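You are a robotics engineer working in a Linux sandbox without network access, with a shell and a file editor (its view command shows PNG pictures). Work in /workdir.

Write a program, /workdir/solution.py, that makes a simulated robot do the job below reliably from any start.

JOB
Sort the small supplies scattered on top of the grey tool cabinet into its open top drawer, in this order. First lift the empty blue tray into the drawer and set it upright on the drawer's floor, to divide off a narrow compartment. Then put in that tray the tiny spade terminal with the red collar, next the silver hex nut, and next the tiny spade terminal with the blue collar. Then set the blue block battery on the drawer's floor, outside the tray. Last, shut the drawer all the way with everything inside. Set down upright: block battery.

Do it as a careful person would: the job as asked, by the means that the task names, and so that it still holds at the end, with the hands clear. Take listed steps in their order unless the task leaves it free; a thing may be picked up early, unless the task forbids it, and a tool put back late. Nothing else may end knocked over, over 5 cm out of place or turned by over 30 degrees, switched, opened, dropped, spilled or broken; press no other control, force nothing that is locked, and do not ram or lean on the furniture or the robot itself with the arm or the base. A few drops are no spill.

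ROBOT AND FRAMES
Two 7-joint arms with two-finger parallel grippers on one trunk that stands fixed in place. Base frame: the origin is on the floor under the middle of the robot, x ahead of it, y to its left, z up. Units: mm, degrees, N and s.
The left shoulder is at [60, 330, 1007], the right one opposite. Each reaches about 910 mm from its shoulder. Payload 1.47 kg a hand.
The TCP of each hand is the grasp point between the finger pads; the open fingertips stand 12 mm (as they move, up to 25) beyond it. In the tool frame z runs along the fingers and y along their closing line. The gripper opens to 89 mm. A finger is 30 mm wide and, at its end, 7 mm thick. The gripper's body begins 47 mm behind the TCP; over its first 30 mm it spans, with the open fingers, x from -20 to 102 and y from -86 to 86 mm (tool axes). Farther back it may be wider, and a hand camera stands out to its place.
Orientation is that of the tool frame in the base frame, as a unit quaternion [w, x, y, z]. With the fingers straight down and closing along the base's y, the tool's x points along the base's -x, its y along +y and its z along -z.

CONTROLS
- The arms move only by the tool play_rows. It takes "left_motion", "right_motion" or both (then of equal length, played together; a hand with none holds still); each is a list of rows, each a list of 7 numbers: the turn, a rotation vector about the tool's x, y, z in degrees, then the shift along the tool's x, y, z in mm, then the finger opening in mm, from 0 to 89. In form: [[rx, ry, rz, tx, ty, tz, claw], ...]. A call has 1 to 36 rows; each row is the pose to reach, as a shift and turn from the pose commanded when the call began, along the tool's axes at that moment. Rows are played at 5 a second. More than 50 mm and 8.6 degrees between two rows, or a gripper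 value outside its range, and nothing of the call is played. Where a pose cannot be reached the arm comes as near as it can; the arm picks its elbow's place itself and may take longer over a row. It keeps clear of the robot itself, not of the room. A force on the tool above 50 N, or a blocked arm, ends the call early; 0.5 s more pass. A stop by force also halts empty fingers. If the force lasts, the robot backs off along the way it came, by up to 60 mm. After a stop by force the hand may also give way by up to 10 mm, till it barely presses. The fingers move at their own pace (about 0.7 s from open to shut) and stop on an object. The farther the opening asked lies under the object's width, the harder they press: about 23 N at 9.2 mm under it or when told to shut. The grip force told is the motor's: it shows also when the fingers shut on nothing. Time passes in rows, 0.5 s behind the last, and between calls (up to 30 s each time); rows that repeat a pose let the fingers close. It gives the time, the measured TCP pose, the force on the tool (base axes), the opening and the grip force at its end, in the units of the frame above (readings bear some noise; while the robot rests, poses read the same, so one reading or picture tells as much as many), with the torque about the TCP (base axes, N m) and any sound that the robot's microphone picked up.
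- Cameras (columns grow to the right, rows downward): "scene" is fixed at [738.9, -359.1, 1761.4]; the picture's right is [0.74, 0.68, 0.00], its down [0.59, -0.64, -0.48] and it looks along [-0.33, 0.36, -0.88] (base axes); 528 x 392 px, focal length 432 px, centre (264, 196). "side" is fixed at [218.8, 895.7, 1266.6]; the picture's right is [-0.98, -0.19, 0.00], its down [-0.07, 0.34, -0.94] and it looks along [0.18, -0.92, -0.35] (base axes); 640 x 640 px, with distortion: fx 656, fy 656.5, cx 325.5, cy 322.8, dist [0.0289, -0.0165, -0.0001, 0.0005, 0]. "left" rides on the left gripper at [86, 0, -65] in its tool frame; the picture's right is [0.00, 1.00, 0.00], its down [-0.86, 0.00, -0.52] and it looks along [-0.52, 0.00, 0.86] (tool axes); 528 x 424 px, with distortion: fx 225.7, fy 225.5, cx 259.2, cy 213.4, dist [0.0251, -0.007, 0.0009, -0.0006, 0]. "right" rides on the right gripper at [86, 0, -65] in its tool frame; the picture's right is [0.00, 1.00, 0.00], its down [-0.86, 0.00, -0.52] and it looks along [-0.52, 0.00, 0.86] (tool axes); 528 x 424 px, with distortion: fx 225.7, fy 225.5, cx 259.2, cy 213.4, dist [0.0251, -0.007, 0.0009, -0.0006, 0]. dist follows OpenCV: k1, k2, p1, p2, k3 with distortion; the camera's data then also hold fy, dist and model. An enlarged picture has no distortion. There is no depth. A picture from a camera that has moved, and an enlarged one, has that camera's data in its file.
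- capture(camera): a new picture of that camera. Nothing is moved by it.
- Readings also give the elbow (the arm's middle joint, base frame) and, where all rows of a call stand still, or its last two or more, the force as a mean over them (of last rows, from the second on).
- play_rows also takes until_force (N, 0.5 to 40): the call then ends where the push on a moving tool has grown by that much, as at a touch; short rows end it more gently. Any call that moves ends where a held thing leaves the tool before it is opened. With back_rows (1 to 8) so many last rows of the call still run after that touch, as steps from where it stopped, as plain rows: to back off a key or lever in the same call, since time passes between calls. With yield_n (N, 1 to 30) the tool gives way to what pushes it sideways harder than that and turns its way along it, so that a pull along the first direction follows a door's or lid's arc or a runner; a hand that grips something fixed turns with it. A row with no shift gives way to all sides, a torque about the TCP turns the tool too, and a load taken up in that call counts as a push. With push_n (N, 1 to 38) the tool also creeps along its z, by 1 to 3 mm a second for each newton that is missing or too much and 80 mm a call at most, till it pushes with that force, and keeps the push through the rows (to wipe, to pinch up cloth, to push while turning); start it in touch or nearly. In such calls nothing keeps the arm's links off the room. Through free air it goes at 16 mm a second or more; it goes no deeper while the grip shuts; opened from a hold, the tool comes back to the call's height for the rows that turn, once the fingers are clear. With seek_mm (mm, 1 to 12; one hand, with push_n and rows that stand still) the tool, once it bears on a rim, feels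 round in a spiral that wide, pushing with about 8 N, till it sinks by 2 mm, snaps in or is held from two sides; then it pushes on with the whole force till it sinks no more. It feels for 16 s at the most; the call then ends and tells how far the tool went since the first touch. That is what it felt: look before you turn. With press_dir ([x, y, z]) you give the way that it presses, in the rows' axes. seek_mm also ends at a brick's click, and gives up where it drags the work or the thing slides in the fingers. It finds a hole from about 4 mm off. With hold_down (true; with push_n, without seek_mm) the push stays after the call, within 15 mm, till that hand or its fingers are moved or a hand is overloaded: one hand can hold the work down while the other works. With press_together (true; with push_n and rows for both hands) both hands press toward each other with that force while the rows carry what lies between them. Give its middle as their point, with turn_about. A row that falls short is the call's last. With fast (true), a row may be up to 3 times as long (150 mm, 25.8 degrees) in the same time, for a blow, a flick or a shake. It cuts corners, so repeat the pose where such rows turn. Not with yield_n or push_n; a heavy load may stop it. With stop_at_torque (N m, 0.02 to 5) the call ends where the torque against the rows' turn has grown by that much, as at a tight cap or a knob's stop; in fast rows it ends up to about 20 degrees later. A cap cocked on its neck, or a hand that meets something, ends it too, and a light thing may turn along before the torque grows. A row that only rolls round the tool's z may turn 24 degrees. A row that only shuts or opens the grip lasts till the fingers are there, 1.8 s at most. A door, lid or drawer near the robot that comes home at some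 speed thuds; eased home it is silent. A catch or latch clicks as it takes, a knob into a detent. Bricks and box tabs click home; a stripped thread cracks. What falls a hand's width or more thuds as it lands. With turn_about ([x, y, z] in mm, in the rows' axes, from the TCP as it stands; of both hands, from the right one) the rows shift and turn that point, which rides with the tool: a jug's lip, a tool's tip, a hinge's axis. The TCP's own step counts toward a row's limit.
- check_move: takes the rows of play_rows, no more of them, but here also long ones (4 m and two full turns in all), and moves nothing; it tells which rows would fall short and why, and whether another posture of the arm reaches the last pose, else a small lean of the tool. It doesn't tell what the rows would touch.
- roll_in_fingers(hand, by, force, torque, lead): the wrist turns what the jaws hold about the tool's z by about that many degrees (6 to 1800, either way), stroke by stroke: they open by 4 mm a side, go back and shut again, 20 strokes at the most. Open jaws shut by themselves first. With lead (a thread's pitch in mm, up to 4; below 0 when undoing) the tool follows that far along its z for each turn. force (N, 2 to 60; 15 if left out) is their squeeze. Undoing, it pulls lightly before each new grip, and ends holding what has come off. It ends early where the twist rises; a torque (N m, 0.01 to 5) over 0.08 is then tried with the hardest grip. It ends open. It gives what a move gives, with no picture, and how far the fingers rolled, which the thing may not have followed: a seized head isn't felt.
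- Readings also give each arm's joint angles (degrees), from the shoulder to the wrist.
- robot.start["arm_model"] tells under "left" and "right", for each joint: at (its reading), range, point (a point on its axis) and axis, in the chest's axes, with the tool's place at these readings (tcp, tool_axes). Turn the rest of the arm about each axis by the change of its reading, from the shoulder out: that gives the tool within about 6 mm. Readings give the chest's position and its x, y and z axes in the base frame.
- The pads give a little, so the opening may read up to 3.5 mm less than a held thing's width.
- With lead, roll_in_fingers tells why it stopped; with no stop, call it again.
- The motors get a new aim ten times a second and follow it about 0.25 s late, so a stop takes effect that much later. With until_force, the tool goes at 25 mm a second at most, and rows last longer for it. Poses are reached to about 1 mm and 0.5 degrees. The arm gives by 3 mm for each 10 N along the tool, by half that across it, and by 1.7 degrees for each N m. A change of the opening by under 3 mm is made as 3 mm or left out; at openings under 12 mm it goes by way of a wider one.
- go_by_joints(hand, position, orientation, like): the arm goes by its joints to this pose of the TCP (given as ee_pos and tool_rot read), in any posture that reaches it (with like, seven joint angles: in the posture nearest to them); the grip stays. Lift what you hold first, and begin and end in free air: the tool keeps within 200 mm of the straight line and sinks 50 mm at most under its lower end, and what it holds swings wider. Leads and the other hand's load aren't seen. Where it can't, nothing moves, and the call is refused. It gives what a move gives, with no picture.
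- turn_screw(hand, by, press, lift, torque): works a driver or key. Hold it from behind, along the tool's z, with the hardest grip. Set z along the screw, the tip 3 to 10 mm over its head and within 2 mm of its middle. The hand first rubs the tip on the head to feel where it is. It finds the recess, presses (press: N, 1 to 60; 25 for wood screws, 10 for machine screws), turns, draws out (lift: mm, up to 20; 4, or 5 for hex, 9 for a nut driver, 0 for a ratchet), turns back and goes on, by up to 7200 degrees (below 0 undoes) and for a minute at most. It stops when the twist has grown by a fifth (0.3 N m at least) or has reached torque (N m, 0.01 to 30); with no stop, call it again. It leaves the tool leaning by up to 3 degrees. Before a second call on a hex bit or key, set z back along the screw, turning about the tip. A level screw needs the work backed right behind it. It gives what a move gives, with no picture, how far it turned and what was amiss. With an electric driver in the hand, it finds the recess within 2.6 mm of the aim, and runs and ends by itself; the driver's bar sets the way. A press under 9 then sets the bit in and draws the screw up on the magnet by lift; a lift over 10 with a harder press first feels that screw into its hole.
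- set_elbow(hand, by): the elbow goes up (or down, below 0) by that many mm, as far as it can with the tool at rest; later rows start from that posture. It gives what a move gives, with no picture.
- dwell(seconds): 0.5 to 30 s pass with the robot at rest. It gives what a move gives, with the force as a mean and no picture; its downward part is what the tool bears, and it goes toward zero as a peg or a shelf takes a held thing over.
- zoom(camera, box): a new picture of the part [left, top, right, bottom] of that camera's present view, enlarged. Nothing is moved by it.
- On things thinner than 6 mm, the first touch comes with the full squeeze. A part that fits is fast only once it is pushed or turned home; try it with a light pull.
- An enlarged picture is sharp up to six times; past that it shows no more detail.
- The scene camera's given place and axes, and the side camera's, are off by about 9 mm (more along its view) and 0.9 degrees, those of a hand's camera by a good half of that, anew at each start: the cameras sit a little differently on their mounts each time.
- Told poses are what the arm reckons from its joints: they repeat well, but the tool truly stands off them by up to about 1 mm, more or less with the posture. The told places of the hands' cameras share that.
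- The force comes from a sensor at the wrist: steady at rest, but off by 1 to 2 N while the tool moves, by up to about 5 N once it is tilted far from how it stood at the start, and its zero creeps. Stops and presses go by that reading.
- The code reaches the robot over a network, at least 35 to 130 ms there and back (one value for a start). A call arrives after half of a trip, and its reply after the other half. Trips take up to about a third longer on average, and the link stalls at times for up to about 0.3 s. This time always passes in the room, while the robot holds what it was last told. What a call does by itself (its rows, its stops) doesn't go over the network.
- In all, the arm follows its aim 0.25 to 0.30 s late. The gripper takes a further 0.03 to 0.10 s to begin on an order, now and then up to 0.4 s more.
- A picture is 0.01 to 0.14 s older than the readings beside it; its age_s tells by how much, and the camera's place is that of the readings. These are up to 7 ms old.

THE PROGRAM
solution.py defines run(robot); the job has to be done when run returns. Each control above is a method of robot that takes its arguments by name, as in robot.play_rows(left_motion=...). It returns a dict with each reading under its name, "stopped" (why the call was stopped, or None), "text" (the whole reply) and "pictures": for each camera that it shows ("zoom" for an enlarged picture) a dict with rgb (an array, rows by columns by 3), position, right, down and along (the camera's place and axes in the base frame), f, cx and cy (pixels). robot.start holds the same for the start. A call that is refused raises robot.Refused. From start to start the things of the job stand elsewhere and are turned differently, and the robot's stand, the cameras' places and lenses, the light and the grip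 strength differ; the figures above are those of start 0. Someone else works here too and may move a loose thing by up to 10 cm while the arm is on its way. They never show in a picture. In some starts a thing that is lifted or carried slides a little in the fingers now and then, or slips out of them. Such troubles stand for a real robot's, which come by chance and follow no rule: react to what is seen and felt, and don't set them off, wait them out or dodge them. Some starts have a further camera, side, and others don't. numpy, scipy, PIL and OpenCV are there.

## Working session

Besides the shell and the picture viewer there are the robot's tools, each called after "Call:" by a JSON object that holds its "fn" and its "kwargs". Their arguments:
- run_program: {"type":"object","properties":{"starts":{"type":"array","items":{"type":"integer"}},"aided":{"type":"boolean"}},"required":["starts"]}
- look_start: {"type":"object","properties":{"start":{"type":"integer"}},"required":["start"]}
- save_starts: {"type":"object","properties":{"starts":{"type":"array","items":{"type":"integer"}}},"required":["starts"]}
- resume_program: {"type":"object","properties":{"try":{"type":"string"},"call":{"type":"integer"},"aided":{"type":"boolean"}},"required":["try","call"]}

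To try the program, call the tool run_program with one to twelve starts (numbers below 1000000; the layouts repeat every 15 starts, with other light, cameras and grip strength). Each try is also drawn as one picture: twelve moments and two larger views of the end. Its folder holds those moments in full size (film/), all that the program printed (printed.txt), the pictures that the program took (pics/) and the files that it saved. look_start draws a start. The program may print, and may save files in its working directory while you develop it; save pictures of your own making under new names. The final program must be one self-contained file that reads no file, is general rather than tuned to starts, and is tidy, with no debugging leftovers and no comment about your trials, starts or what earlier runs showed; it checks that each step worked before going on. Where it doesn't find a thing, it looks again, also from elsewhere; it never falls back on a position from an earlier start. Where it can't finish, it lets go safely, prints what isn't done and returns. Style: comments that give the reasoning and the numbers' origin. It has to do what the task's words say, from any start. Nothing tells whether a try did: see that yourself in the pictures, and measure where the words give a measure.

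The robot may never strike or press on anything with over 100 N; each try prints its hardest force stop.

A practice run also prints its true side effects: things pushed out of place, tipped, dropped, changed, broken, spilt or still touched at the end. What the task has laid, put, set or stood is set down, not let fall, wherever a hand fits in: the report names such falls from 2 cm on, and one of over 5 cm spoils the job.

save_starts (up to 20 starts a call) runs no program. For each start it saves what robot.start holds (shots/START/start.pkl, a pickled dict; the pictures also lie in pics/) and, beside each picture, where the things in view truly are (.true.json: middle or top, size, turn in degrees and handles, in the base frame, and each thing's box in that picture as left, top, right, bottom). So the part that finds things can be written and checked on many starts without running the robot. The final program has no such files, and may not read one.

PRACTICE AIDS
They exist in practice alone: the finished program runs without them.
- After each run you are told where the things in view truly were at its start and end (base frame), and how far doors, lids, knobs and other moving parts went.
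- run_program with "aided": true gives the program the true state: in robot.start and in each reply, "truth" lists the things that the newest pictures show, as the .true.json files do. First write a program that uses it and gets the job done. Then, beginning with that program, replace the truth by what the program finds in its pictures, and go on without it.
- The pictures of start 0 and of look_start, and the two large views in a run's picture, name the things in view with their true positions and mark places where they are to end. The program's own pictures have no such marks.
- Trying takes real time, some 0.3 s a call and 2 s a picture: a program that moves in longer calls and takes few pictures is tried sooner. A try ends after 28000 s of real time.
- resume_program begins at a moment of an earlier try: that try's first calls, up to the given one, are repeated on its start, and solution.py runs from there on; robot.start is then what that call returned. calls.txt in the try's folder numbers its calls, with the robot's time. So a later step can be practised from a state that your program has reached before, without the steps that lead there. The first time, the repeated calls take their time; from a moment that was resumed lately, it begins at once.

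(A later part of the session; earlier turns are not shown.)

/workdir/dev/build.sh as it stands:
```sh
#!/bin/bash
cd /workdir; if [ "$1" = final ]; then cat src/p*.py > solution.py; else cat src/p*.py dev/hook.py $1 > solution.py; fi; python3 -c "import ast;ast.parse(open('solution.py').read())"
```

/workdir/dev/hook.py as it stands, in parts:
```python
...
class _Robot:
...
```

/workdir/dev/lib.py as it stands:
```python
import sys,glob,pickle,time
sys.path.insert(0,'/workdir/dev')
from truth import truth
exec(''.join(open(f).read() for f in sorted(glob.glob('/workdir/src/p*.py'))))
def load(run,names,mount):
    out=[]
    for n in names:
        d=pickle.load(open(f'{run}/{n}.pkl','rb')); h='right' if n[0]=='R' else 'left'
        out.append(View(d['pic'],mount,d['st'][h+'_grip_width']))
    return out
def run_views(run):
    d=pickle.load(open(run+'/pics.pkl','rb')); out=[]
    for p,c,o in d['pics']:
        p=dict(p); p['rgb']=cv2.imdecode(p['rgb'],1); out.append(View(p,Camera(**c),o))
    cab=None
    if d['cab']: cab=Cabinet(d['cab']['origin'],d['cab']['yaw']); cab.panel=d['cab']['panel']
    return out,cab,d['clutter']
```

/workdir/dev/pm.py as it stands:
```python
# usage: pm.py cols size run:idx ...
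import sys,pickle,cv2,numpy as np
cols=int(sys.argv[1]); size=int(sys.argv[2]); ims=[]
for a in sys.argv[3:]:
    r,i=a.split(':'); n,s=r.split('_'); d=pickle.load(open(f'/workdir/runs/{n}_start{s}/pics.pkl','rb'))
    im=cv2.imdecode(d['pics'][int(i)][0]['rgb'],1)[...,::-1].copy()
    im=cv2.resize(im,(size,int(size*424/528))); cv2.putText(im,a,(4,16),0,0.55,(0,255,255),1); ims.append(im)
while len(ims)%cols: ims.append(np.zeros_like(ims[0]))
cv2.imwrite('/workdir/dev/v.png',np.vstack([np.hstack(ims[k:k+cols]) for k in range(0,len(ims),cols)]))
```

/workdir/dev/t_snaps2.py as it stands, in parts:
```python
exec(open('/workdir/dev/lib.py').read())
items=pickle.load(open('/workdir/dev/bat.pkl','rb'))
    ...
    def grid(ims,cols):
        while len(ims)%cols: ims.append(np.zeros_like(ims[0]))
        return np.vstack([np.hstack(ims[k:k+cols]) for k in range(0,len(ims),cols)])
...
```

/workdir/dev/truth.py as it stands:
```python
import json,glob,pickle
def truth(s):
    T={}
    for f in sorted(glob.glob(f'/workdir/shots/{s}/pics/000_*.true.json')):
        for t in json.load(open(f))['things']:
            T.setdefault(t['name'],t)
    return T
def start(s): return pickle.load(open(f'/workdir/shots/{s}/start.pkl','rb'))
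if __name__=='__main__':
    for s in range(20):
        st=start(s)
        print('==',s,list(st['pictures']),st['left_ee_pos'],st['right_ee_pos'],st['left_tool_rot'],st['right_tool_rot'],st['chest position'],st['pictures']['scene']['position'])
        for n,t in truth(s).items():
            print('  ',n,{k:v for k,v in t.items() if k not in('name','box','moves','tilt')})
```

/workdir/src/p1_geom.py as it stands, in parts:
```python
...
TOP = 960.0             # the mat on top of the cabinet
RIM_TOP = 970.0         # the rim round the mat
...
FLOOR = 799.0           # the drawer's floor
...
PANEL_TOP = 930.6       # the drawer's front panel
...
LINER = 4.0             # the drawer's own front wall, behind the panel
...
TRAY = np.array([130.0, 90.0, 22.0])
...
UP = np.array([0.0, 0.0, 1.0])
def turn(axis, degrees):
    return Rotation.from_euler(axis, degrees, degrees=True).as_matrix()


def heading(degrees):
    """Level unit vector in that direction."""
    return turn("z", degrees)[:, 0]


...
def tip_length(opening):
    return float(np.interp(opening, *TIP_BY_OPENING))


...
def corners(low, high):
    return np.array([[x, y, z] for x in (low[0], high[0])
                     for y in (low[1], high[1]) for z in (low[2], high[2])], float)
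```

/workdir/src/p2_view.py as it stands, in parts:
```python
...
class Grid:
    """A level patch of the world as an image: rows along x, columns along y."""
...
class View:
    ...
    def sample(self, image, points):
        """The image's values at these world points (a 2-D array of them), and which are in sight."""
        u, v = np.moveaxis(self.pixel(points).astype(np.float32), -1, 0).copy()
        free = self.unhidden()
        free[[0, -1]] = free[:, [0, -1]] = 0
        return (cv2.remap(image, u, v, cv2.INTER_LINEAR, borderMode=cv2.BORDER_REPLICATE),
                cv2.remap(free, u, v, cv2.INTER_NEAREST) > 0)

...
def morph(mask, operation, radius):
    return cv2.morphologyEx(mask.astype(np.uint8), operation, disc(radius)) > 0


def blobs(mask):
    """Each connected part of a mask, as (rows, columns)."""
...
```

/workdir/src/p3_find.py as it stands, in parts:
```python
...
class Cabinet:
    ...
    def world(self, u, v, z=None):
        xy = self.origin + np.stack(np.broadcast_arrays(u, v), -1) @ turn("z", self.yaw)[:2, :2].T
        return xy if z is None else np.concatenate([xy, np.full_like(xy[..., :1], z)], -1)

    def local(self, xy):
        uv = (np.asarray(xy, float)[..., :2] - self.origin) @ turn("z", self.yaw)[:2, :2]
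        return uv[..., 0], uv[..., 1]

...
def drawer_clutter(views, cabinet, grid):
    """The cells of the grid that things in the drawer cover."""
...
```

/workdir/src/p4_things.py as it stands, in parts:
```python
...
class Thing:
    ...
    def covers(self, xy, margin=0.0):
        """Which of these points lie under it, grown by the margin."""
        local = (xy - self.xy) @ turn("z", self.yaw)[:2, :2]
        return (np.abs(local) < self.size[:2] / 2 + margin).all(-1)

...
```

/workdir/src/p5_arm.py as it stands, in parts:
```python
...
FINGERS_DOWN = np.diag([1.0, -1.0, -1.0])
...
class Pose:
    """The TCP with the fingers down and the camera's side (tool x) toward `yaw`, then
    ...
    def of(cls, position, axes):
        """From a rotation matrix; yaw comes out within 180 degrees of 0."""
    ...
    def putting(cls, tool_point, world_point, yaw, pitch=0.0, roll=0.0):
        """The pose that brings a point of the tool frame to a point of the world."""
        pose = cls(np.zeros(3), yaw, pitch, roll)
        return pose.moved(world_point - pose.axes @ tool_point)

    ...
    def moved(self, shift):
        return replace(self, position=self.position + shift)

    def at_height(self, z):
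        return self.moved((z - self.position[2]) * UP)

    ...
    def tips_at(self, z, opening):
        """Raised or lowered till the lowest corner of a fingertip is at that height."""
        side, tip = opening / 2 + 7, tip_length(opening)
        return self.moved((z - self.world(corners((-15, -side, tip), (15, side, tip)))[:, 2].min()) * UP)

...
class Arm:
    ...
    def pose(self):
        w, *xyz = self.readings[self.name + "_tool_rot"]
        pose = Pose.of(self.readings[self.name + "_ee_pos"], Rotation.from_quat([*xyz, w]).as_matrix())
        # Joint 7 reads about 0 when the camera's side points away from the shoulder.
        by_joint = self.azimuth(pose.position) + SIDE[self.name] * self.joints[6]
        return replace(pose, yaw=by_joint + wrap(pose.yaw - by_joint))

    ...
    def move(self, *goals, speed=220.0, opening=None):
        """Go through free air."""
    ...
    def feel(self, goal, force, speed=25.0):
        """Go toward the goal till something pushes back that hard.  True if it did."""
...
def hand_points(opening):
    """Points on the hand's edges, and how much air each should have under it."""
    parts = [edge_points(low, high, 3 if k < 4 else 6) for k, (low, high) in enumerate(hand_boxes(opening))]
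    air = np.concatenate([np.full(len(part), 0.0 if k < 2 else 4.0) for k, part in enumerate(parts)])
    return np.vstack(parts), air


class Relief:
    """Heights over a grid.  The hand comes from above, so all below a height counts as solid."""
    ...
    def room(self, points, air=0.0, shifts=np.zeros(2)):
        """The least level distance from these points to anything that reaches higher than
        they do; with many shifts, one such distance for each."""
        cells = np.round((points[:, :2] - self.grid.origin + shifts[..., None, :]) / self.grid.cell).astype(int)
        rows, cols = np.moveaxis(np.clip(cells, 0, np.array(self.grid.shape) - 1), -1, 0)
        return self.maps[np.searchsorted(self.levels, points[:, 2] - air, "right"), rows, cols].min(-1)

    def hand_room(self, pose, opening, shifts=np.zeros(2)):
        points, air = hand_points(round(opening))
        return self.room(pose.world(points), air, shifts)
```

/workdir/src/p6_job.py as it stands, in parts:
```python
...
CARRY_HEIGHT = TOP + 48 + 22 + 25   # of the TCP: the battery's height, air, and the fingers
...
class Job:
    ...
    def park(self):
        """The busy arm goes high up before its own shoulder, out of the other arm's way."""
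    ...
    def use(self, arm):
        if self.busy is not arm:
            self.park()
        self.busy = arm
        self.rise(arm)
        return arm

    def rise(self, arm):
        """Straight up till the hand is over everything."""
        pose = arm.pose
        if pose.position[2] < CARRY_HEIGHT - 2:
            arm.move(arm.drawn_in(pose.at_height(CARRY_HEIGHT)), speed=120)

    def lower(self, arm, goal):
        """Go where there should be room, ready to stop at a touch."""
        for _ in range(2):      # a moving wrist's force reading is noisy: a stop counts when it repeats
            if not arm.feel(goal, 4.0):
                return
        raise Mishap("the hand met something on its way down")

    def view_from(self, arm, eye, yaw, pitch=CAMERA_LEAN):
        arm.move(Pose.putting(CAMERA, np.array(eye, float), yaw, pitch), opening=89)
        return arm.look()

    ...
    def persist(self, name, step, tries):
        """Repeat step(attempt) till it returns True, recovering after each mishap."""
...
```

```bash
cd /workdir && python3 - <<'E'
import pickle
s=pickle.load(open('shots/0/start.pkl','rb'))
import numpy as np
am={h:{k:np.array(v).tolist() for k,v in m.items()} for h,m in s['arm_model'].items()}
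open('dev/x_resume.py','w').write('''
_AM=%r
_ri=_Robot.__init__
def _rinit(s,r):
    _ri(s,r); s.start=dict(r.start); s.start.setdefault('arm_model',_AM)
_Robot.__init__=_rinit
'''%am)
E
cat > dev/x_t1.py <<'E'
def _run(robot):
    job=Job(robot); job.persist("first look",job.get_bearings,3)
    cab=job.cabinet; arm=job.use(job.arms['left'])
    # push the front wall outward from inside, at the free left part
    p=Pose.putting([0,0,tip_length(0)],cab.world(cab.panel+LINER+15+14,60.0,PANEL_TOP-25),cab.yaw)
    arm.move(p.at_height(CARRY_HEIGHT),opening=6); job.lower(arm,p)
    print('touch',arm.feel(p.moved(-(14+50)*heading(cab.yaw)),20.0))
    arm.move(arm.pose.moved(12*heading(cab.yaw)),speed=50); job.rise(arm)
    for v in (150,0,-150):
        job.view_from(arm,cab.world(-170.0,v,TOP+150),cab.yaw-60*(v<200),31)
    job.park()
E
cat dev/x_resume.py dev/x_t1.py > dev/x.py; dev/build.sh dev/x.py
```

```text
(no output)
```

Call:
{"fn": "resume_program", "kwargs": {"try": "022_start50", "call": 197}}

```text
start 50: the program ran to its end; ended at 421 s after 37 calls; force stops 0; side effects: blue terminal was dropped, not set down; picture: runs/024_start50/film.png
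truly, at the start (base frame, mm): small parts tray middle [635.0, -85.0, 971.0], turned 74.0 degrees; top tool cabinet drawer inside top [431.0, 60.0, 799.0], turned -90.0 degrees; red spade terminal middle [500.0, 148.0, 962.0], turned -100.0 degrees; hex nut middle [603.0, -194.0, 962.0], turned -28.0 degrees; blue spade terminal middle [528.0, -56.0, 962.0], turned 109.0 degrees; block battery middle [471.0, -185.0, 984.0], turned 49.0 degrees; top tool cabinet drawer middle [331.0, 60.0, 841.0], slid to 200.0 (shut 0.0, open 375.0); kitchen scale tare button middle [626.0, 43.0, 979.0], slid to -0.0 (shut 0.0, open 2.0); hex key set middle [370.0, 115.0, 813.0], turned -72.0 degrees
truly, at the end (base frame, mm): small parts tray middle [242.0, 51.0, 810.0], turned -90.0 degrees; top tool cabinet drawer inside top [387.0, 60.0, 799.0], turned -90.0 degrees; red spade terminal middle [250.0, 21.0, 805.0], turned 0.0 degrees; hex nut middle [252.0, 50.0, 805.0], turned -61.0 degrees; blue spade terminal middle [400.0, 11.0, 801.0], turned -139.0 degrees; block battery middle [471.0, -185.0, 984.0], turned 49.0 degrees; top tool cabinet drawer middle [287.0, 60.0, 841.0], slid to 243.5 (shut 0.0, open 375.0)
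truly, parts that move: top tool cabinet drawer slides from 0 (shut) to 375 (open) mm: 200 at the start, 200 to 243.5 on the way, 243.5 at the end; kitchen scale tare button slides from 0 (shut) to 2 (open) mm: -0 at the start, -0 to -0 on the way, -0 at the end; second tool cabinet drawer slides from 0 (shut) to 375 (open) mm: 0 at the start, 0 to 0 on the way, 0 at the end; third tool cabinet drawer slides from 0 (shut) to 375 (open) mm: 0 at the start, 0 to 0 on the way, 0 at the end
touch False
```

```bash
cd /workdir && tail -22 runs/024_start50/log.txt | cut -c1-200; python3 dev/pm.py 2 640 024_50:7 024_50:9 024_50:10 024_50:11
```

```text
17 t381.2 l 19  [318.8, 272.7, 1060.1] F [0.0, 0.2, -0.2] w 88.8 0.2 q3 -24 q4 143 q7 -88 ey 417 
  view 6 (424, 528) f226 [ 320.  232. 1161.]
19 t383.4 l 7  [318.8, 102.8, 1060.2] F [-0.5, 0.6, 0.3] w 88.8 0.0 q3 -5 q4 144 q7 -72 ey 412 
  view 7 (424, 528) f226 [ 320.   62. 1160.]
21 t385.5 l 7  [318.6, -66.7, 1061.1] F [-0.2, 0.6, 0.2] w 88.8 0.1 q3 10 q4 129 q7 -58 ey 351 
  view 8 (424, 528) f226 [ 319. -108. 1161.]
23 t390.7 l 19  [424.1, 395.4, 1295.5] F [-0.1, 0.6, -0.4] w 88.8 0.1 q3 -9 q4 63 q7 0 ey 339 
24 t393.7 l 12  [260.0, 121.8, 1054.1] F [-0.6, 0.5, -0.1] w 6.0 0.1 q3 21 q4 135 q7 32 ey 357 
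25 t399.4 l 25 uf4.0 [259.9, 123.1, 930.9] F [-0.7, 0.1, -0.3] w 6.0 0.0 q3 25 q4 154 q7 30 ey 354 
26 t402.6 l 13 uf20.0 [198.1, 122.8, 930.8] F [5.0, 0.4, -0.5] w 6.0 0.1 q3 28 q4 159 q7 36 ey 394 
27 t404.1 l 4  [208.4, 123.2, 929.6] F [-0.9, 0.5, -0.2] w 6.0 0.0 q3 27 q4 158 q7 35 ey 386 
28 t406.3 l 8  [208.4, 123.1, 1055.4] F [-0.7, 0.7, -0.5] w 6.0 0.1 q3 21 q4 139 q7 35 ey 384 
29 t409.8 l 14  [220.3, 246.7, 1009.1] F [-0.4, 0.5, 0.5] w 88.8 0.0 q3 -20 q4 170 q7 -31 ey 500 
  view 9 (424, 528) f226 [ 241.  212. 1110.]
31 t411.9 l 7  [221.1, 98.4, 1010.2] F [-0.1, 0.6, 0.3] w 88.8 0.1 q3 3 q4 169 q7 -12 ey 526 
  view 10 (424, 528) f226 [ 242.   63. 1111.]
33 t413.9 l 6  [220.5, -52.4, 1009.9] F [-0.4, 0.8, 0.2] w 88.8 0.1 q3 19 q4 151 q7 -1 ey 413 
  view 11 (424, 528) f226 [ 242.  -88. 1110.]
35 t415.4 l 4  [221.5, -51.9, 1055.1] F [-0.5, 0.4, 0.2] w 88.8 0.1 q3 17 q4 145 q7 -1 ey 421 
36 t419.6 l 18  [423.9, 394.0, 1296.0] F [-0.7, 0.3, 0.2] w 88.8 0.0 q3 -18 q4 62 q7 1 ey 340 
37 t420.9 l 0  [424.1, 393.9, 1295.5] F [-0.6, 0.2, 0.0] w 88.8 0.0 q3 -18 q4 62 q7 1 ey 340 
END min elbow y -329.0 cab (array([411. ,  62.8]), np.float64(0.04092720462834559), np.float64(-184.0)) [array([-0.3, -0.3, -0.3, -2. , -6.8,  7.5]), array([ -0.4,   0.2,   0.1,   0.3,  -1.3, -10.4])]
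```

View /workdir/dev/v.png

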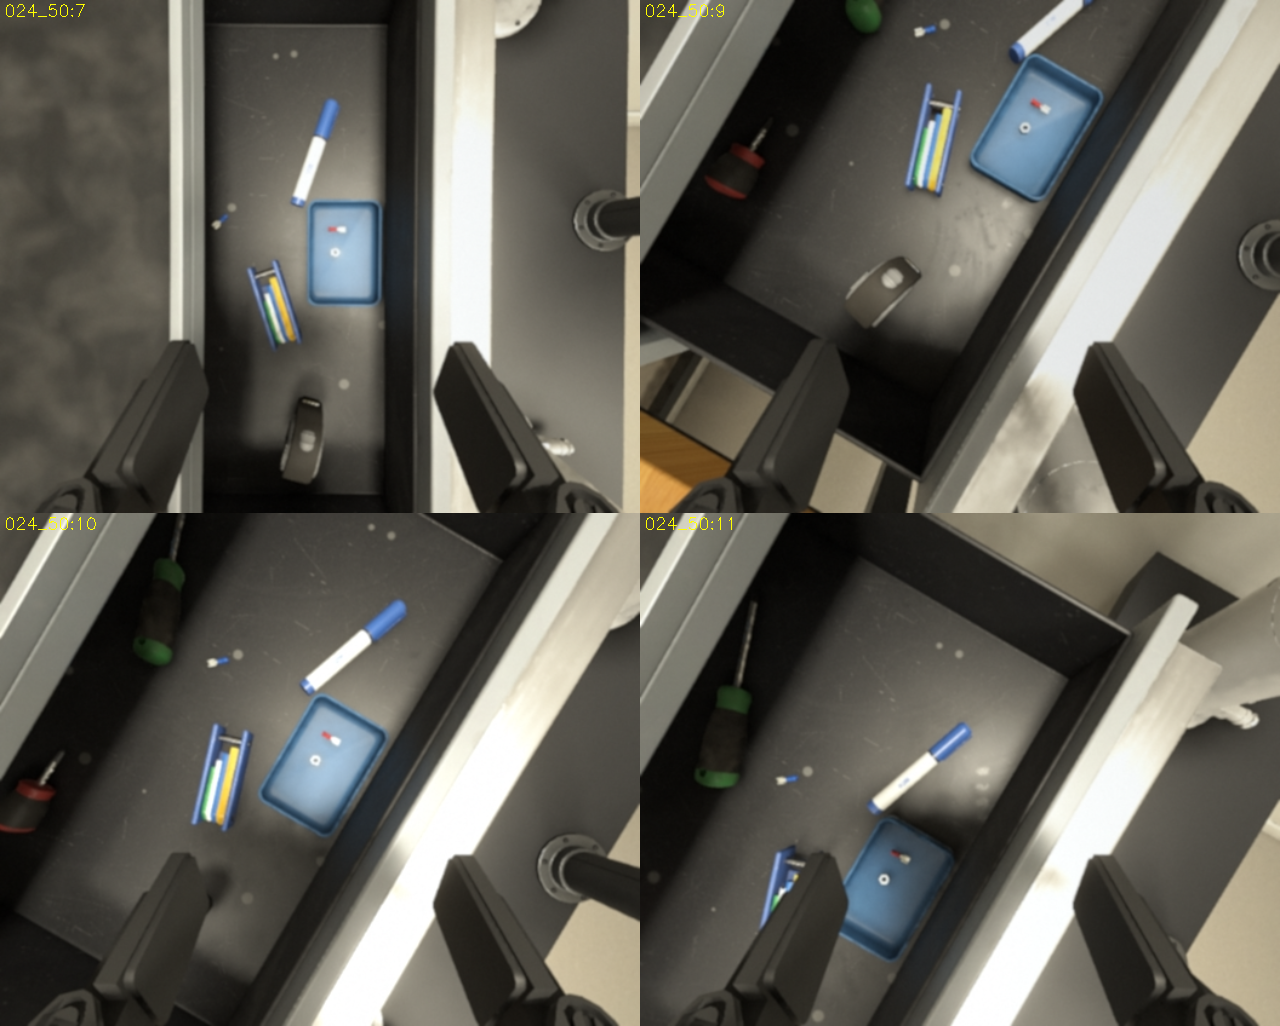

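```bash
cd /workdir && cat > dev/t_cover.py <<'E'
exec(open('/workdir/dev/lib.py').read())
V,cab,clut=run_views('/workdir/runs/023_start50')
x,y=cab.origin; grid=Grid(x-340,x+540,y-440,y+440,2.0)
def reliefs(pull,tool_h):
    xy=grid.xy; u,v=cab.local(xy); panel=cab.panel-pull
    cl=np.roll(clut,-int(pull/2),0)
    tray=Thing(np.array([286.-pull,51.]),FLOOR,90,TRAY)
    out=[]
    for beyond in (0,200):
        h=np.zeros(grid.shape); wide=np.abs(v)<340
        h[wide&(u>panel-48)&(u<=0)]=PANEL_TOP; h[wide&(u>0)&(u<460)]=RIM_TOP
        ins=(u>panel+4)&(u<beyond)&(np.abs(v)<300)
        h[ins]=np.where(cl[ins],FLOOR+np.where(v[ins]>160,70,tool_h),FLOOR)
        h[tray.covers(xy,.5)]=FLOOR+22; h[tray.covers(xy,-3.5)]=FLOOR+3
        out.append(Relief(grid,h))
    return out,cl,tray
def under(R,pose,opening,shifts):
    pts,air=hand_points(opening); w=pose.world(pts); low=w[:,2]<PANEL_TOP-4
    return np.minimum(R[1].room(w[low],air[low],shifts),R[0].room(w[~low],air[~low],shifts))
ims=[]
for pull,th in ((0,46),(50,46),(50,70)):
    R,cl,tray=reliefs(pull,th)
    U,Vv=np.meshgrid(np.arange(-176,112,4.)-pull,np.arange(-298,300,4.),indexing='ij'); P=cab.world(U,Vv).reshape(-1,2)
    best=np.full(len(P),99.)
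    for yaw,pitch in product(range(0,360,30),(0,6,-6,10,-10,16,-16)):
        pose=Pose.putting([-np.sign(pitch)*(6 if abs(pitch)<12 else 11),0,25],np.array([0,0,FLOOR+2]),yaw,pitch).tips_at(FLOOR+.3,34)
        todo=best>abs(pitch); ok=R[0].hand_room(pose,34,P[todo])>1; best[np.flatnonzero(todo)[ok]]=abs(pitch)
    rake=np.full(len(P),99.)
    for lean,d,mode in product((0,10,20,28,35,42),range(0,360,30),(0,90,180,270)):
        todo=(best==99)&(rake==99)
        axes=Rotation.from_rotvec(np.cross(UP,heading(d))*lean,degrees=True).as_matrix()@turn('z',d+mode)@FINGERS_DOWN
        pose=Pose.of(np.zeros(3),axes); c=pose.world(corners((-15,-7,24.6),(15,7,24.6))); edge=c[c[:,2]<c[:,2].min()+.01].mean(0)
        pose=pose.moved(np.array([0,0,FLOOR+1])-edge-8*heading(d))
        ok=(under(R,pose,0,P[todo])>1)&(under(R,pose,0,P[todo]+20*heading(d)[:2])>1); rake[np.flatnonzero(todo)[ok]]=lean
    im=np.zeros((len(P),3),np.uint8); im[:]=(0,0,200)
    im[rake<99]=(0,140,255); im[rake<25]=(0,220,255); im[best<99]=(150,200,0); im[best==0]=(0,160,0)
    cells=np.round((P-grid.origin)/2).astype(int); im[cl[cells[:,0],cells[:,1]]]=(60,60,60); im[tray.covers(P)&~tray.covers(P,-4)]=(255,0,0)
    im=im.reshape(*U.shape,3); im[44,::2]=255
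    ims.append(cv2.resize(im[::-1,::-1],None,fx=5,fy=5,interpolation=0))
cv2.imwrite('/workdir/dev/v.png',np.vstack(ims))
E
time python3 dev/t_cover.py
```

```text
Still running in the background as job /tmp/bash_jobs.1000/c1857219ba51 (pid 6416).
```

View /workdir/dev/v.png

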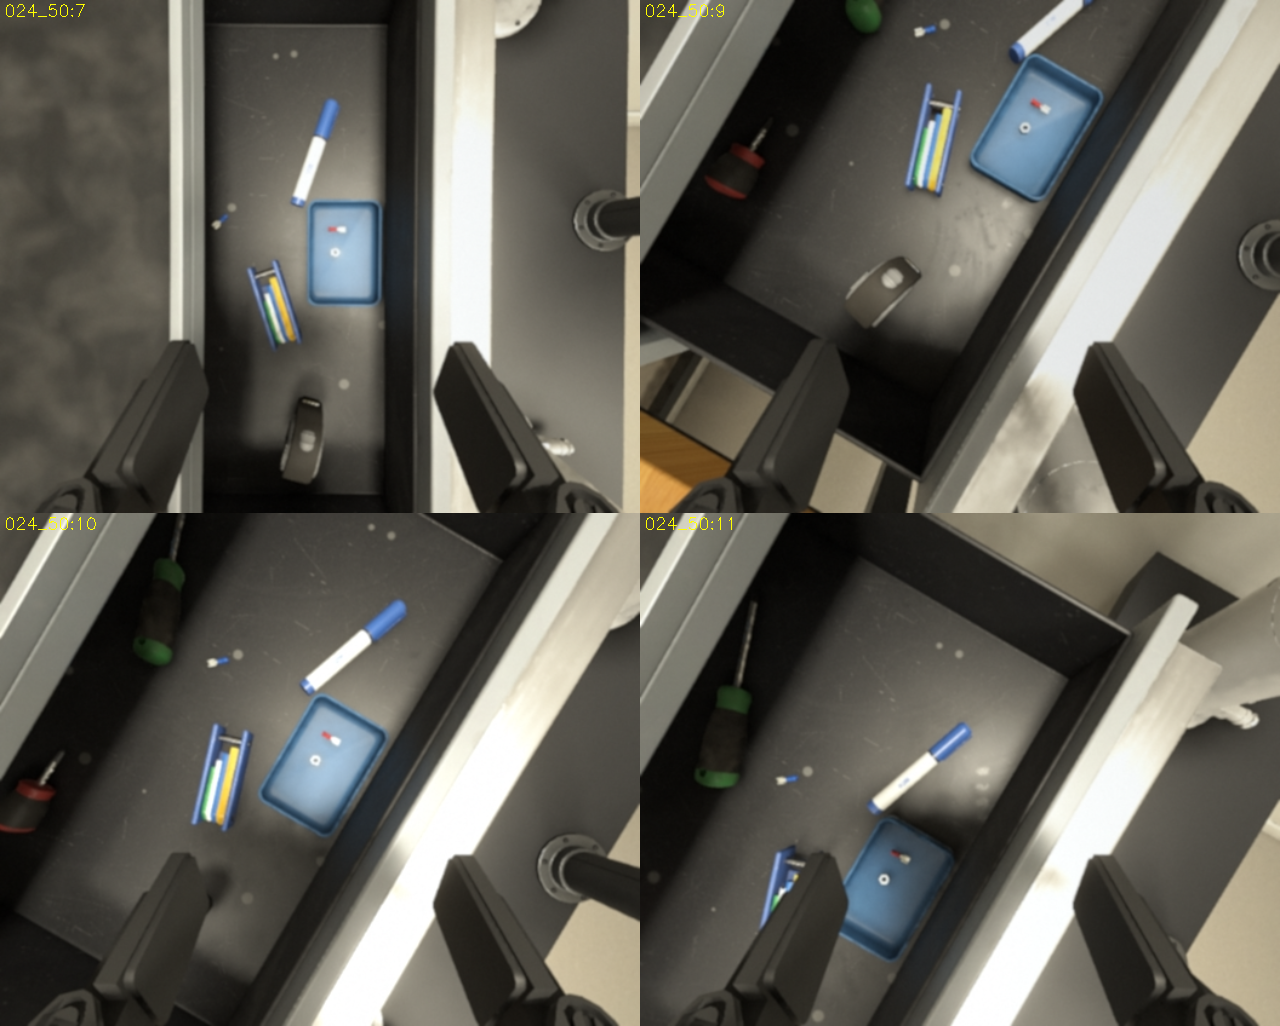

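View /workdir/dev/v.png

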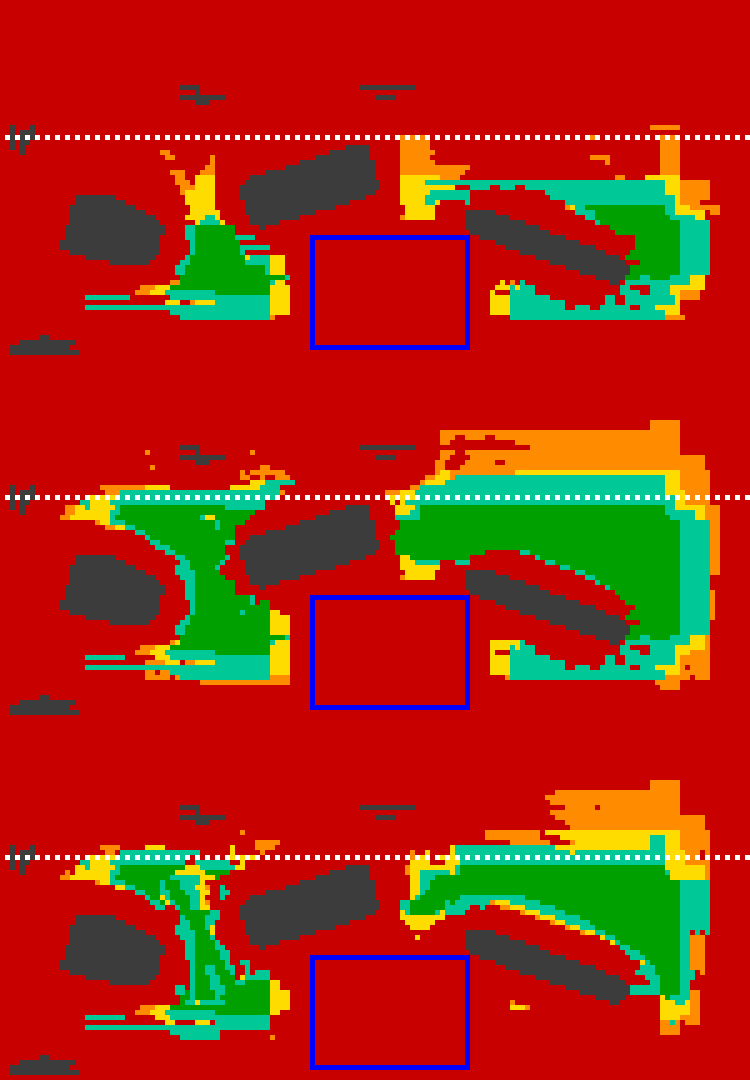

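```bash
cd /workdir && sed -n '/^class Grid/,/^def calibrate/p' src/p2_view.py | grep -v '^\s*$' | head -130; cat dev/ed.py
```

```text
class Grid:
    """A level patch of the world as an image: rows along x, columns along y."""
    def __init__(self, x0, x1, y0, y1, cell):
        self.origin, self.cell = np.array([x0, y0], float), cell
        self.shape = int(round((x1 - x0) / cell)) + 1, int(round((y1 - y0) / cell)) + 1
        self.xy = self.world(*np.indices(self.shape))
    @classmethod
    def around(cls, point, half, cell):
        return cls(point[0] - half, point[0] + half, point[1] - half, point[1] + half, cell)
    def world(self, row, col):
        return self.origin + self.cell * np.stack([row, col], -1)
    def points(self, z):
        return np.dstack([self.xy, np.full(self.shape, z)])
@dataclass
class Camera:
    """What is learnt about a hand camera: its error on the mount (turn in degrees and
    shift in mm, camera axes) and the gains that take out its colour cast."""
    mount: np.ndarray = field(default_factory=lambda: np.zeros(6))
    gains: np.ndarray = field(default_factory=lambda: np.ones(3))
class View:
    """A hand camera's picture, taken with the fingers at that opening."""
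    def __init__(self, picture, camera, opening):
        self.rgb = np.ascontiguousarray(picture["rgb"], np.uint8)
        self.told_axes = np.column_stack([picture[k] for k in ("right", "down", "along")])
        self.told_place = np.array(picture["position"], float)
        self.focal = np.array([picture["f"], picture.get("fy", picture["f"])], float)
        self.centre = np.array([picture["cx"], picture["cy"]], float)
        self.dist = np.array(picture.get("dist", np.zeros(5)), float)
        self.camera, self.mount, self.opening = camera, camera.mount, opening
    @property
    def axes(self):
        return self.told_axes @ Rotation.from_rotvec(self.mount[:3], degrees=True).as_matrix()
    @property
    def place(self):
        return self.told_place + self.told_axes @ self.mount[3:]
    def _warp(self, xy):
        k1, k2, p1, p2, k3 = self.dist
        x, y = xy[..., 0], xy[..., 1]
        r2 = x * x + y * y
        gain = 1 + r2 * (k1 + r2 * (k2 + r2 * k3))
        return np.stack([x * gain + 2 * p1 * x * y + p2 * (r2 + 2 * x * x),
                         y * gain + p1 * (r2 + 2 * y * y) + 2 * p2 * x * y], -1)
    def _pixel(self, local):
        # The lens model holds only in the field of view, so what lies outside is held off.
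        flat = np.clip(local[..., :2] / np.maximum(local[..., 2:], 1e-3), -1.5, 1.5)
        return self._warp(flat) * self.focal + self.centre
    def pixel(self, points):
        return self._pixel((np.asarray(points, float) - self.place) @ self.axes)
    def at_height(self, pixels, z):
        """Where the rays of these pixels meet the level plane at z."""
        seen = (np.asarray(pixels, float) - self.centre) / self.focal
        flat = seen
        for _ in range(4):
            flat = flat + seen - self._warp(flat)
        ray = np.concatenate([flat, np.ones_like(flat[..., :1])], -1) @ self.axes.T
        return self.place + ray * (z - self.place[2]) / ray[..., 2:]
    def tool_pixel(self, points):
        """Pixels of points that are given in the tool frame."""
        s, c = np.sin(np.radians(CAMERA_LEAN)), np.cos(np.radians(CAMERA_LEAN))
        told = (np.asarray(points, float) - CAMERA) @ np.array([[0, -c, -s], [1, 0, 0], [0, -s, c]])
        return self._pixel(Rotation.from_rotvec(self.mount[:3], degrees=True)
                           .apply(told - self.mount[3:], inverse=True))
    def unhidden(self):
        """The pixels that the hand itself does not cover."""
        free = np.ones(self.rgb.shape[:2], np.uint8)
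        # An unmeasured mount may be 5 mm off, a measured one about 1.5.
        pad = 1.5 if self.mount.any() else 5.0
        for low, high in hand_boxes(self.opening)[:11]:
            outline = self.tool_pixel(corners(low - pad, high + pad)).astype(np.int32)
            cv2.fillConvexPoly(free, cv2.convexHull(outline), 0)
        return free
    def sample(self, image, points):
        """The image's values at these world points (a 2-D array of them), and which are in sight."""
        u, v = np.moveaxis(self.pixel(points).astype(np.float32), -1, 0).copy()
        free = self.unhidden()
        free[[0, -1]] = free[:, [0, -1]] = 0
        return (cv2.remap(image, u, v, cv2.INTER_LINEAR, borderMode=cv2.BORDER_REPLICATE),
                cv2.remap(free, u, v, cv2.INTER_NEAREST) > 0)
    def plan(self, grid, z):
        """The picture laid onto the level plane at z."""
        return self.sample((self.rgb * self.camera.gains).astype(np.float32), grid.points(z))
def blur(image, sigma):
    return cv2.GaussianBlur(image, (0, 0), sigma)
def blur_within(image, mask, sigma):
    weight = mask.astype(np.float32)
    return blur(image * weight, sigma) / np.maximum(blur(weight, sigma), 1e-3)
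def disc(radius):
    return cv2.getStructuringElement(cv2.MORPH_ELLIPSE, (2 * int(radius) + 1,) * 2)
def morph(mask, operation, radius):
    return cv2.morphologyEx(mask.astype(np.uint8), operation, disc(radius)) > 0
def blobs(mask):
    """Each connected part of a mask, as (rows, columns)."""
    count, labels, stats, _ = cv2.connectedComponentsWithStats(mask.astype(np.uint8))
    for k in range(1, count):
        left, top, width, height, _ = stats[k]
        rows, cols = np.nonzero(labels[top:top + height, left:left + width] == k)
        yield rows + top, cols + left
def outlines(mask):
    return cv2.findContours(mask.astype(np.uint8), cv2.RETR_EXTERNAL, cv2.CHAIN_APPROX_NONE)[0]
def mat_grain(view, grid):
    """The mat's cloudy pattern in plan, and where the view shows bare mat."""
    rgb, seen = view.plan(grid, TOP)
    rgb = blur(rgb, 1.0)
    light = np.log(rgb.mean(2) + 8)
    level = cv2.medianBlur(np.clip(light * 40, 0, 255).astype(np.uint8), 41) / 40
    tint = (rgb[..., 2] - rgb[..., 0]) / (rgb.mean(2) + 20)
    slope = np.hypot(cv2.Sobel(light, cv2.CV_32F, 1, 0), cv2.Sobel(light, cv2.CV_32F, 0, 1)) / 8
    # Whatever stands on the mat has sharper edges or more colour than the pattern.
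    bare = (seen & (slope < 0.05) & (np.abs(light - level) < 0.35)
            & (np.abs(tint - np.median(tint[seen])) < 0.15))
    bare = morph(bare, cv2.MORPH_ERODE, 4)
    grain = (blur_within(light, bare, 1.3) - blur_within(light, bare, 7)) * bare
    return grain.astype(np.float32), bare
def match_grain(first, second, grid, reach):
    """World points at which two plans show the same patch of mat."""
    (grain_a, bare_a), (grain_b, bare_b) = first, second
    half, pairs = 20, []
    for row in range(half + reach, grid.shape[0] - half - reach, 16):
        for col in range(half + reach, grid.shape[1] - half - reach, 16):
            patch = np.s_[row - half:row + half + 1, col - half:col + half + 1]
            if min(bare_a[patch].mean(), bare_b[patch].mean()) < 0.85:
                continue
            window = grain_b[row - half - reach:row + half + reach + 1,
                             col - half - reach:col + half + reach + 1]
            score = cv2.matchTemplate(window, grain_a[patch], cv2.TM_CCOEFF_NORMED)
            r, c = np.unravel_index(score.argmax(), score.shape)
            if score[r, c] > 0.55 and 0 < r < 2 * reach and 0 < c < 2 * reach:
                pairs.append([grid.world(row, col),
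                              grid.world(row + r - reach + vertex(score[r - 1:r + 2, c]),
                                         col + c - reach + vertex(score[r, c - 1:c + 2]))])
def sub(f,a,b):
    s=open(f).read(); assert s.count(a)==1,(f,a,s.count(a)); open(f,'w').write(s.replace(a,b))
def between(f,a,b,new):
    s=open(f).read(); i=s.index(a); j=s.index(b,i) if b else len(s); open(f,'w').write(s[:i]+new+s[j:])
G,V,F,T,A,J=['/workdir/src/'+n for n in ('p1_geom.py','p2_view.py','p3_find.py','p4_things.py','p5_arm.py','p6_job.py')]
```

```bash
cd /workdir && cat > dev/t_height.py <<'E'
exec(open('/workdir/dev/lib.py').read())
import glob
def top_height(views,xy):
    levels=FLOOR+np.arange(6.,80,2)
    points=np.array([np.column_stack([xy,np.full(len(xy),z)]) for z in levels])
    s=[view.sample(np.log(view.rgb.mean(2,dtype=np.float32)+12),points) for view in views]
    tot=cnt=0
    for (a,sa),(b,sb) in zip(s,s[1:]):
        tot=tot+(np.abs(a-b)*(sa&sb)).sum(1); cnt=cnt+(sa&sb).sum(1)
    cost=np.where(cnt>0.5*len(xy),tot/np.maximum(cnt,1),9)
    return levels[cost.argmin()]-FLOOR,cost.min()
for r in sorted(glob.glob('/workdir/runs/02[013]_start*'))+sorted(glob.glob('/workdir/runs/01[0-2]_start*'))[:14]:
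    try: V,cab,clut=run_views(r)
    except Exception as e: continue
    x,y=cab.origin; grid=Grid(x-340,x+540,y-440,y+440,2.0)
    views=V[6:9]; cov=morph(drawer_clutter(views,cab,grid),cv2.MORPH_OPEN,2)
    out=[]
    for rows,cols in sorted(blobs(cov),key=lambda b:b[1].mean()):
        xy=grid.world(rows,cols); u,v=cab.local(xy.mean(0)); h,c=top_height(views,xy)
        out.append('(%.0f,%.0f n%d h%.0f %.2f)'%(u,v,len(rows),h,c))
    print(r[-11:],*out)
E
python3 dev/t_height.py
```

```text
020_start16 (-87,-138 n753 h14 0.17) (-39,50 n1156 h26 0.28) (34,143 n116 h18 0.64) (-74,210 n875 h42 0.41) (-118,268 n1330 h6 0.47)
020_start17 (36,-217 n503 h70 0.04) (-87,-137 n768 h10 0.17) (37,-32 n44 h66 0.06) (-39,51 n1170 h32 0.38) (32,129 n22 h26 0.68) (-74,210 n860 h40 0.54) (-146,276 n286 h6 0.50) (14,278 n63 h42 0.17)
020_start18 (-87,-133 n756 h10 0.21) (-39,54 n1159 h36 0.36) (36,144 n119 h8 0.58) (-74,214 n886 h42 0.44) (-167,262 n150 h56 0.22)
020_start19 (-87,-136 n764 h14 0.18) (-39,52 n1157 h26 0.29) (34,175 n110 h6 9.00) (-75,211 n872 h42 0.38) (-166,261 n144 h68 0.12) (7,278 n107 h54 0.15)
020_start20 (-87,-136 n770 h12 0.14) (-39,52 n1164 h30 0.29) (-75,211 n867 h42 0.50) (-166,261 n186 h66 0.36) (4,276 n27 h46 0.22)
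020_start21 (-87,-138 n767 h10 0.21) (-38,51 n1175 h28 0.35) (-73,209 n861 h42 0.44) (-160,266 n283 h6 0.43)
020_start22 (-87,-138 n766 h12 0.21) (-39,51 n1151 h30 0.36) (36,151 n165 h10 0.76) (-74,210 n881 h38 0.58) (-108,274 n765 h6 0.69)
020_start24 (-87,-135 n746 h12 0.17) (38,-31 n123 h50 0.03) (-39,53 n1155 h28 0.33) (35,135 n155 h18 0.62) (-74,211 n864 h40 0.46) (-166,268 n77 h44 0.47)
020_start25 (-87,-136 n756 h14 0.22) (-39,53 n1161 h28 0.36) (-75,211 n869 h42 0.46) (-166,264 n135 h66 0.12)
020_start26 (35,-242 n275 h74 0.04) (-87,-138 n769 h12 0.18) (35,-50 n142 h28 0.13) (-39,51 n1174 h32 0.38) (34,122 n128 h12 0.83) (-74,210 n870 h36 0.60) (-166,267 n128 h6 0.71) (11,276 n272 h14 0.61)
021_start16 (-87,-137 n756 h12 0.17) (-39,51 n1167 h28 0.29) (38,155 n58 h6 0.59) (-74,211 n875 h40 0.41) (-166,259 n144 h72 0.12)
021_start17 (34,-213 n646 h76 0.06) (-87,-138 n765 h10 0.17) (37,-36 n83 h72 0.11) (-39,51 n1159 h32 0.37) (37,137 n41 h16 0.69) (-74,209 n852 h38 0.56) (13,277 n52 h40 0.19) (-104,278 n627 h6 0.75)
021_start18 (-87,-134 n768 h10 0.21) (-39,54 n1161 h34 0.36) (38,147 n149 h10 0.55) (-74,213 n891 h42 0.45) (-166,264 n97 h56 0.27)
021_start19 (-87,-135 n741 h16 0.18) (-39,53 n1148 h22 0.31) (-75,212 n877 h42 0.39) (-167,262 n128 h78 0.15) (10,278 n72 h44 0.14)
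021_start20 (-87,-137 n761 h12 0.14) (-39,51 n1174 h32 0.29) (-75,211 n872 h42 0.51) (-166,260 n187 h66 0.34) (10,278 n101 h48 0.21)
021_start21 (-87,-137 n768 h14 0.22) (-39,52 n1175 h30 0.34) (-73,210 n874 h42 0.46) (-164,268 n212 h6 0.43)
021_start22 (-87,-134 n761 h12 0.22) (-39,55 n1156 h30 0.37) (36,151 n134 h6 0.73) (-74,214 n891 h38 0.58) (-167,261 n114 h64 0.28)
021_start24 (-87,-136 n750 h12 0.17) (-39,52 n1159 h30 0.34) (35,134 n167 h18 0.63) (-75,210 n828 h42 0.44) (-166,270 n90 h6 0.46)
021_start25 (-87,-136 n752 h14 0.21) (-39,53 n1168 h28 0.36) (33,156 n152 h6 9.00) (-75,211 n873 h40 0.46) (-166,265 n122 h68 0.12)
021_start26 (36,-237 n99 h68 0.03) (33,-166 n85 h76 0.05) (-88,-138 n758 h14 0.16) (36,-40 n132 h36 0.10) (-40,51 n1174 h30 0.38) (34,123 n251 h6 0.80) (-74,209 n863 h40 0.61) (-83,274 n1495 h6 0.75)
023_start44 (-87,-136 n768 h12 0.18) (-39,53 n1163 h28 0.34) (34,153 n52 h6 9.00) (-74,211 n851 h64 0.44) (-166,267 n86 h6 9.00)
023_start50 (-87,-137 n754 h10 0.20) (-39,52 n1133 h30 0.34) (32,142 n17 h6 0.59) (-74,211 n881 h40 0.45) (-166,266 n118 h56 0.27) (2,279 n26 h42 0.12)
023_start51 (-87,-137 n784 h12 0.18) (-39,51 n1166 h30 0.38) (-73,210 n870 h42 0.53) (-163,267 n195 h62 0.41)
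010_start16 (-87,-137 n757 h14 0.16) (-39,51 n1159 h26 0.25) (-75,210 n876 h42 0.48) (-117,272 n732 h6 0.53)
010_start17 (37,-248 n258 h76 0.03) (-87,-138 n768 h12 0.18) (-39,52 n1154 h28 0.35) (37,139 n41 h6 0.65) (-73,209 n857 h42 0.45) (-156,276 n125 h6 0.35) (12,277 n106 h46 0.15)
010_start18 (-87,-136 n753 h12 0.17) (-39,52 n1163 h32 0.31) (36,147 n126 h14 0.71) (-75,211 n880 h42 0.44) (-168,265 n101 h56 0.26)
010_start21 (-87,-135 n766 h12 0.18) (-39,53 n1171 h26 0.30) (-74,212 n873 h40 0.48) (-165,265 n139 h44 0.41)
010_start22 (-88,-138 n744 h14 0.21) (-39,51 n1167 h30 0.34) (35,159 n88 h6 0.81) (-75,211 n878 h40 0.47) (-167,263 n108 h60 0.15)
010_start23 (37,-204 n54 h74 0.07) (-87,-137 n751 h14 0.18) (-38,51 n1168 h24 0.34) (-72,209 n855 h42 0.53) (-103,277 n999 h6 0.45)
010_start24 (-87,-135 n756 h14 0.17) (-39,53 n1174 h28 0.32) (-74,212 n859 h42 0.52) (-167,268 n113 h6 0.48)
010_start25 (-87,-136 n765 h14 0.21) (-39,52 n1137 h30 0.34) (-75,211 n863 h42 0.49) (-166,269 n72 h60 0.16)
010_start26 (33,-250 n102 h26 0.09) (34,-177 n122 h78 0.03) (-87,-138 n757 h14 0.17) (36,-51 n256 h70 0.10) (-39,51 n1178 h28 0.36) (-8,119 n148 h6 0.75) (35,120 n180 h16 0.73) (-37,228 n3214 h6 0.68) (-140,275 n584 h6 0.47)
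010_start27 (-87,-137 n762 h14 0.19) (-39,52 n1169 h26 0.31) (34,123 n63 h14 0.79) (-74,210 n866 h42 0.45) (-101,279 n893 h10 0.47)
010_start28 (-87,-137 n765 h16 0.21) (-39,51 n1153 h30 0.35) (32,121 n105 h6 9.00) (-75,210 n860 h62 0.45) (-167,269 n126 h6 9.00) (7,275 n250 h6 9.00)
010_start29 (-87,-138 n774 h14 0.20) (-39,54 n1246 h28 0.34) (35,135 n245 h6 0.71) (-53,229 n4058 h6 0.56)
011_start16 (-87,-136 n757 h12 0.16) (-39,51 n1146 h28 0.25) (-75,210 n872 h40 0.46) (-109,273 n682 h6 0.56)
011_start17 (36,-227 n435 h72 0.03) (-87,-138 n774 h12 0.18) (-39,52 n1146 h28 0.34) (35,137 n66 h12 0.64) (-73,209 n845 h42 0.45) (13,278 n164 h44 0.24) (-116,279 n349 h6 0.52)
```

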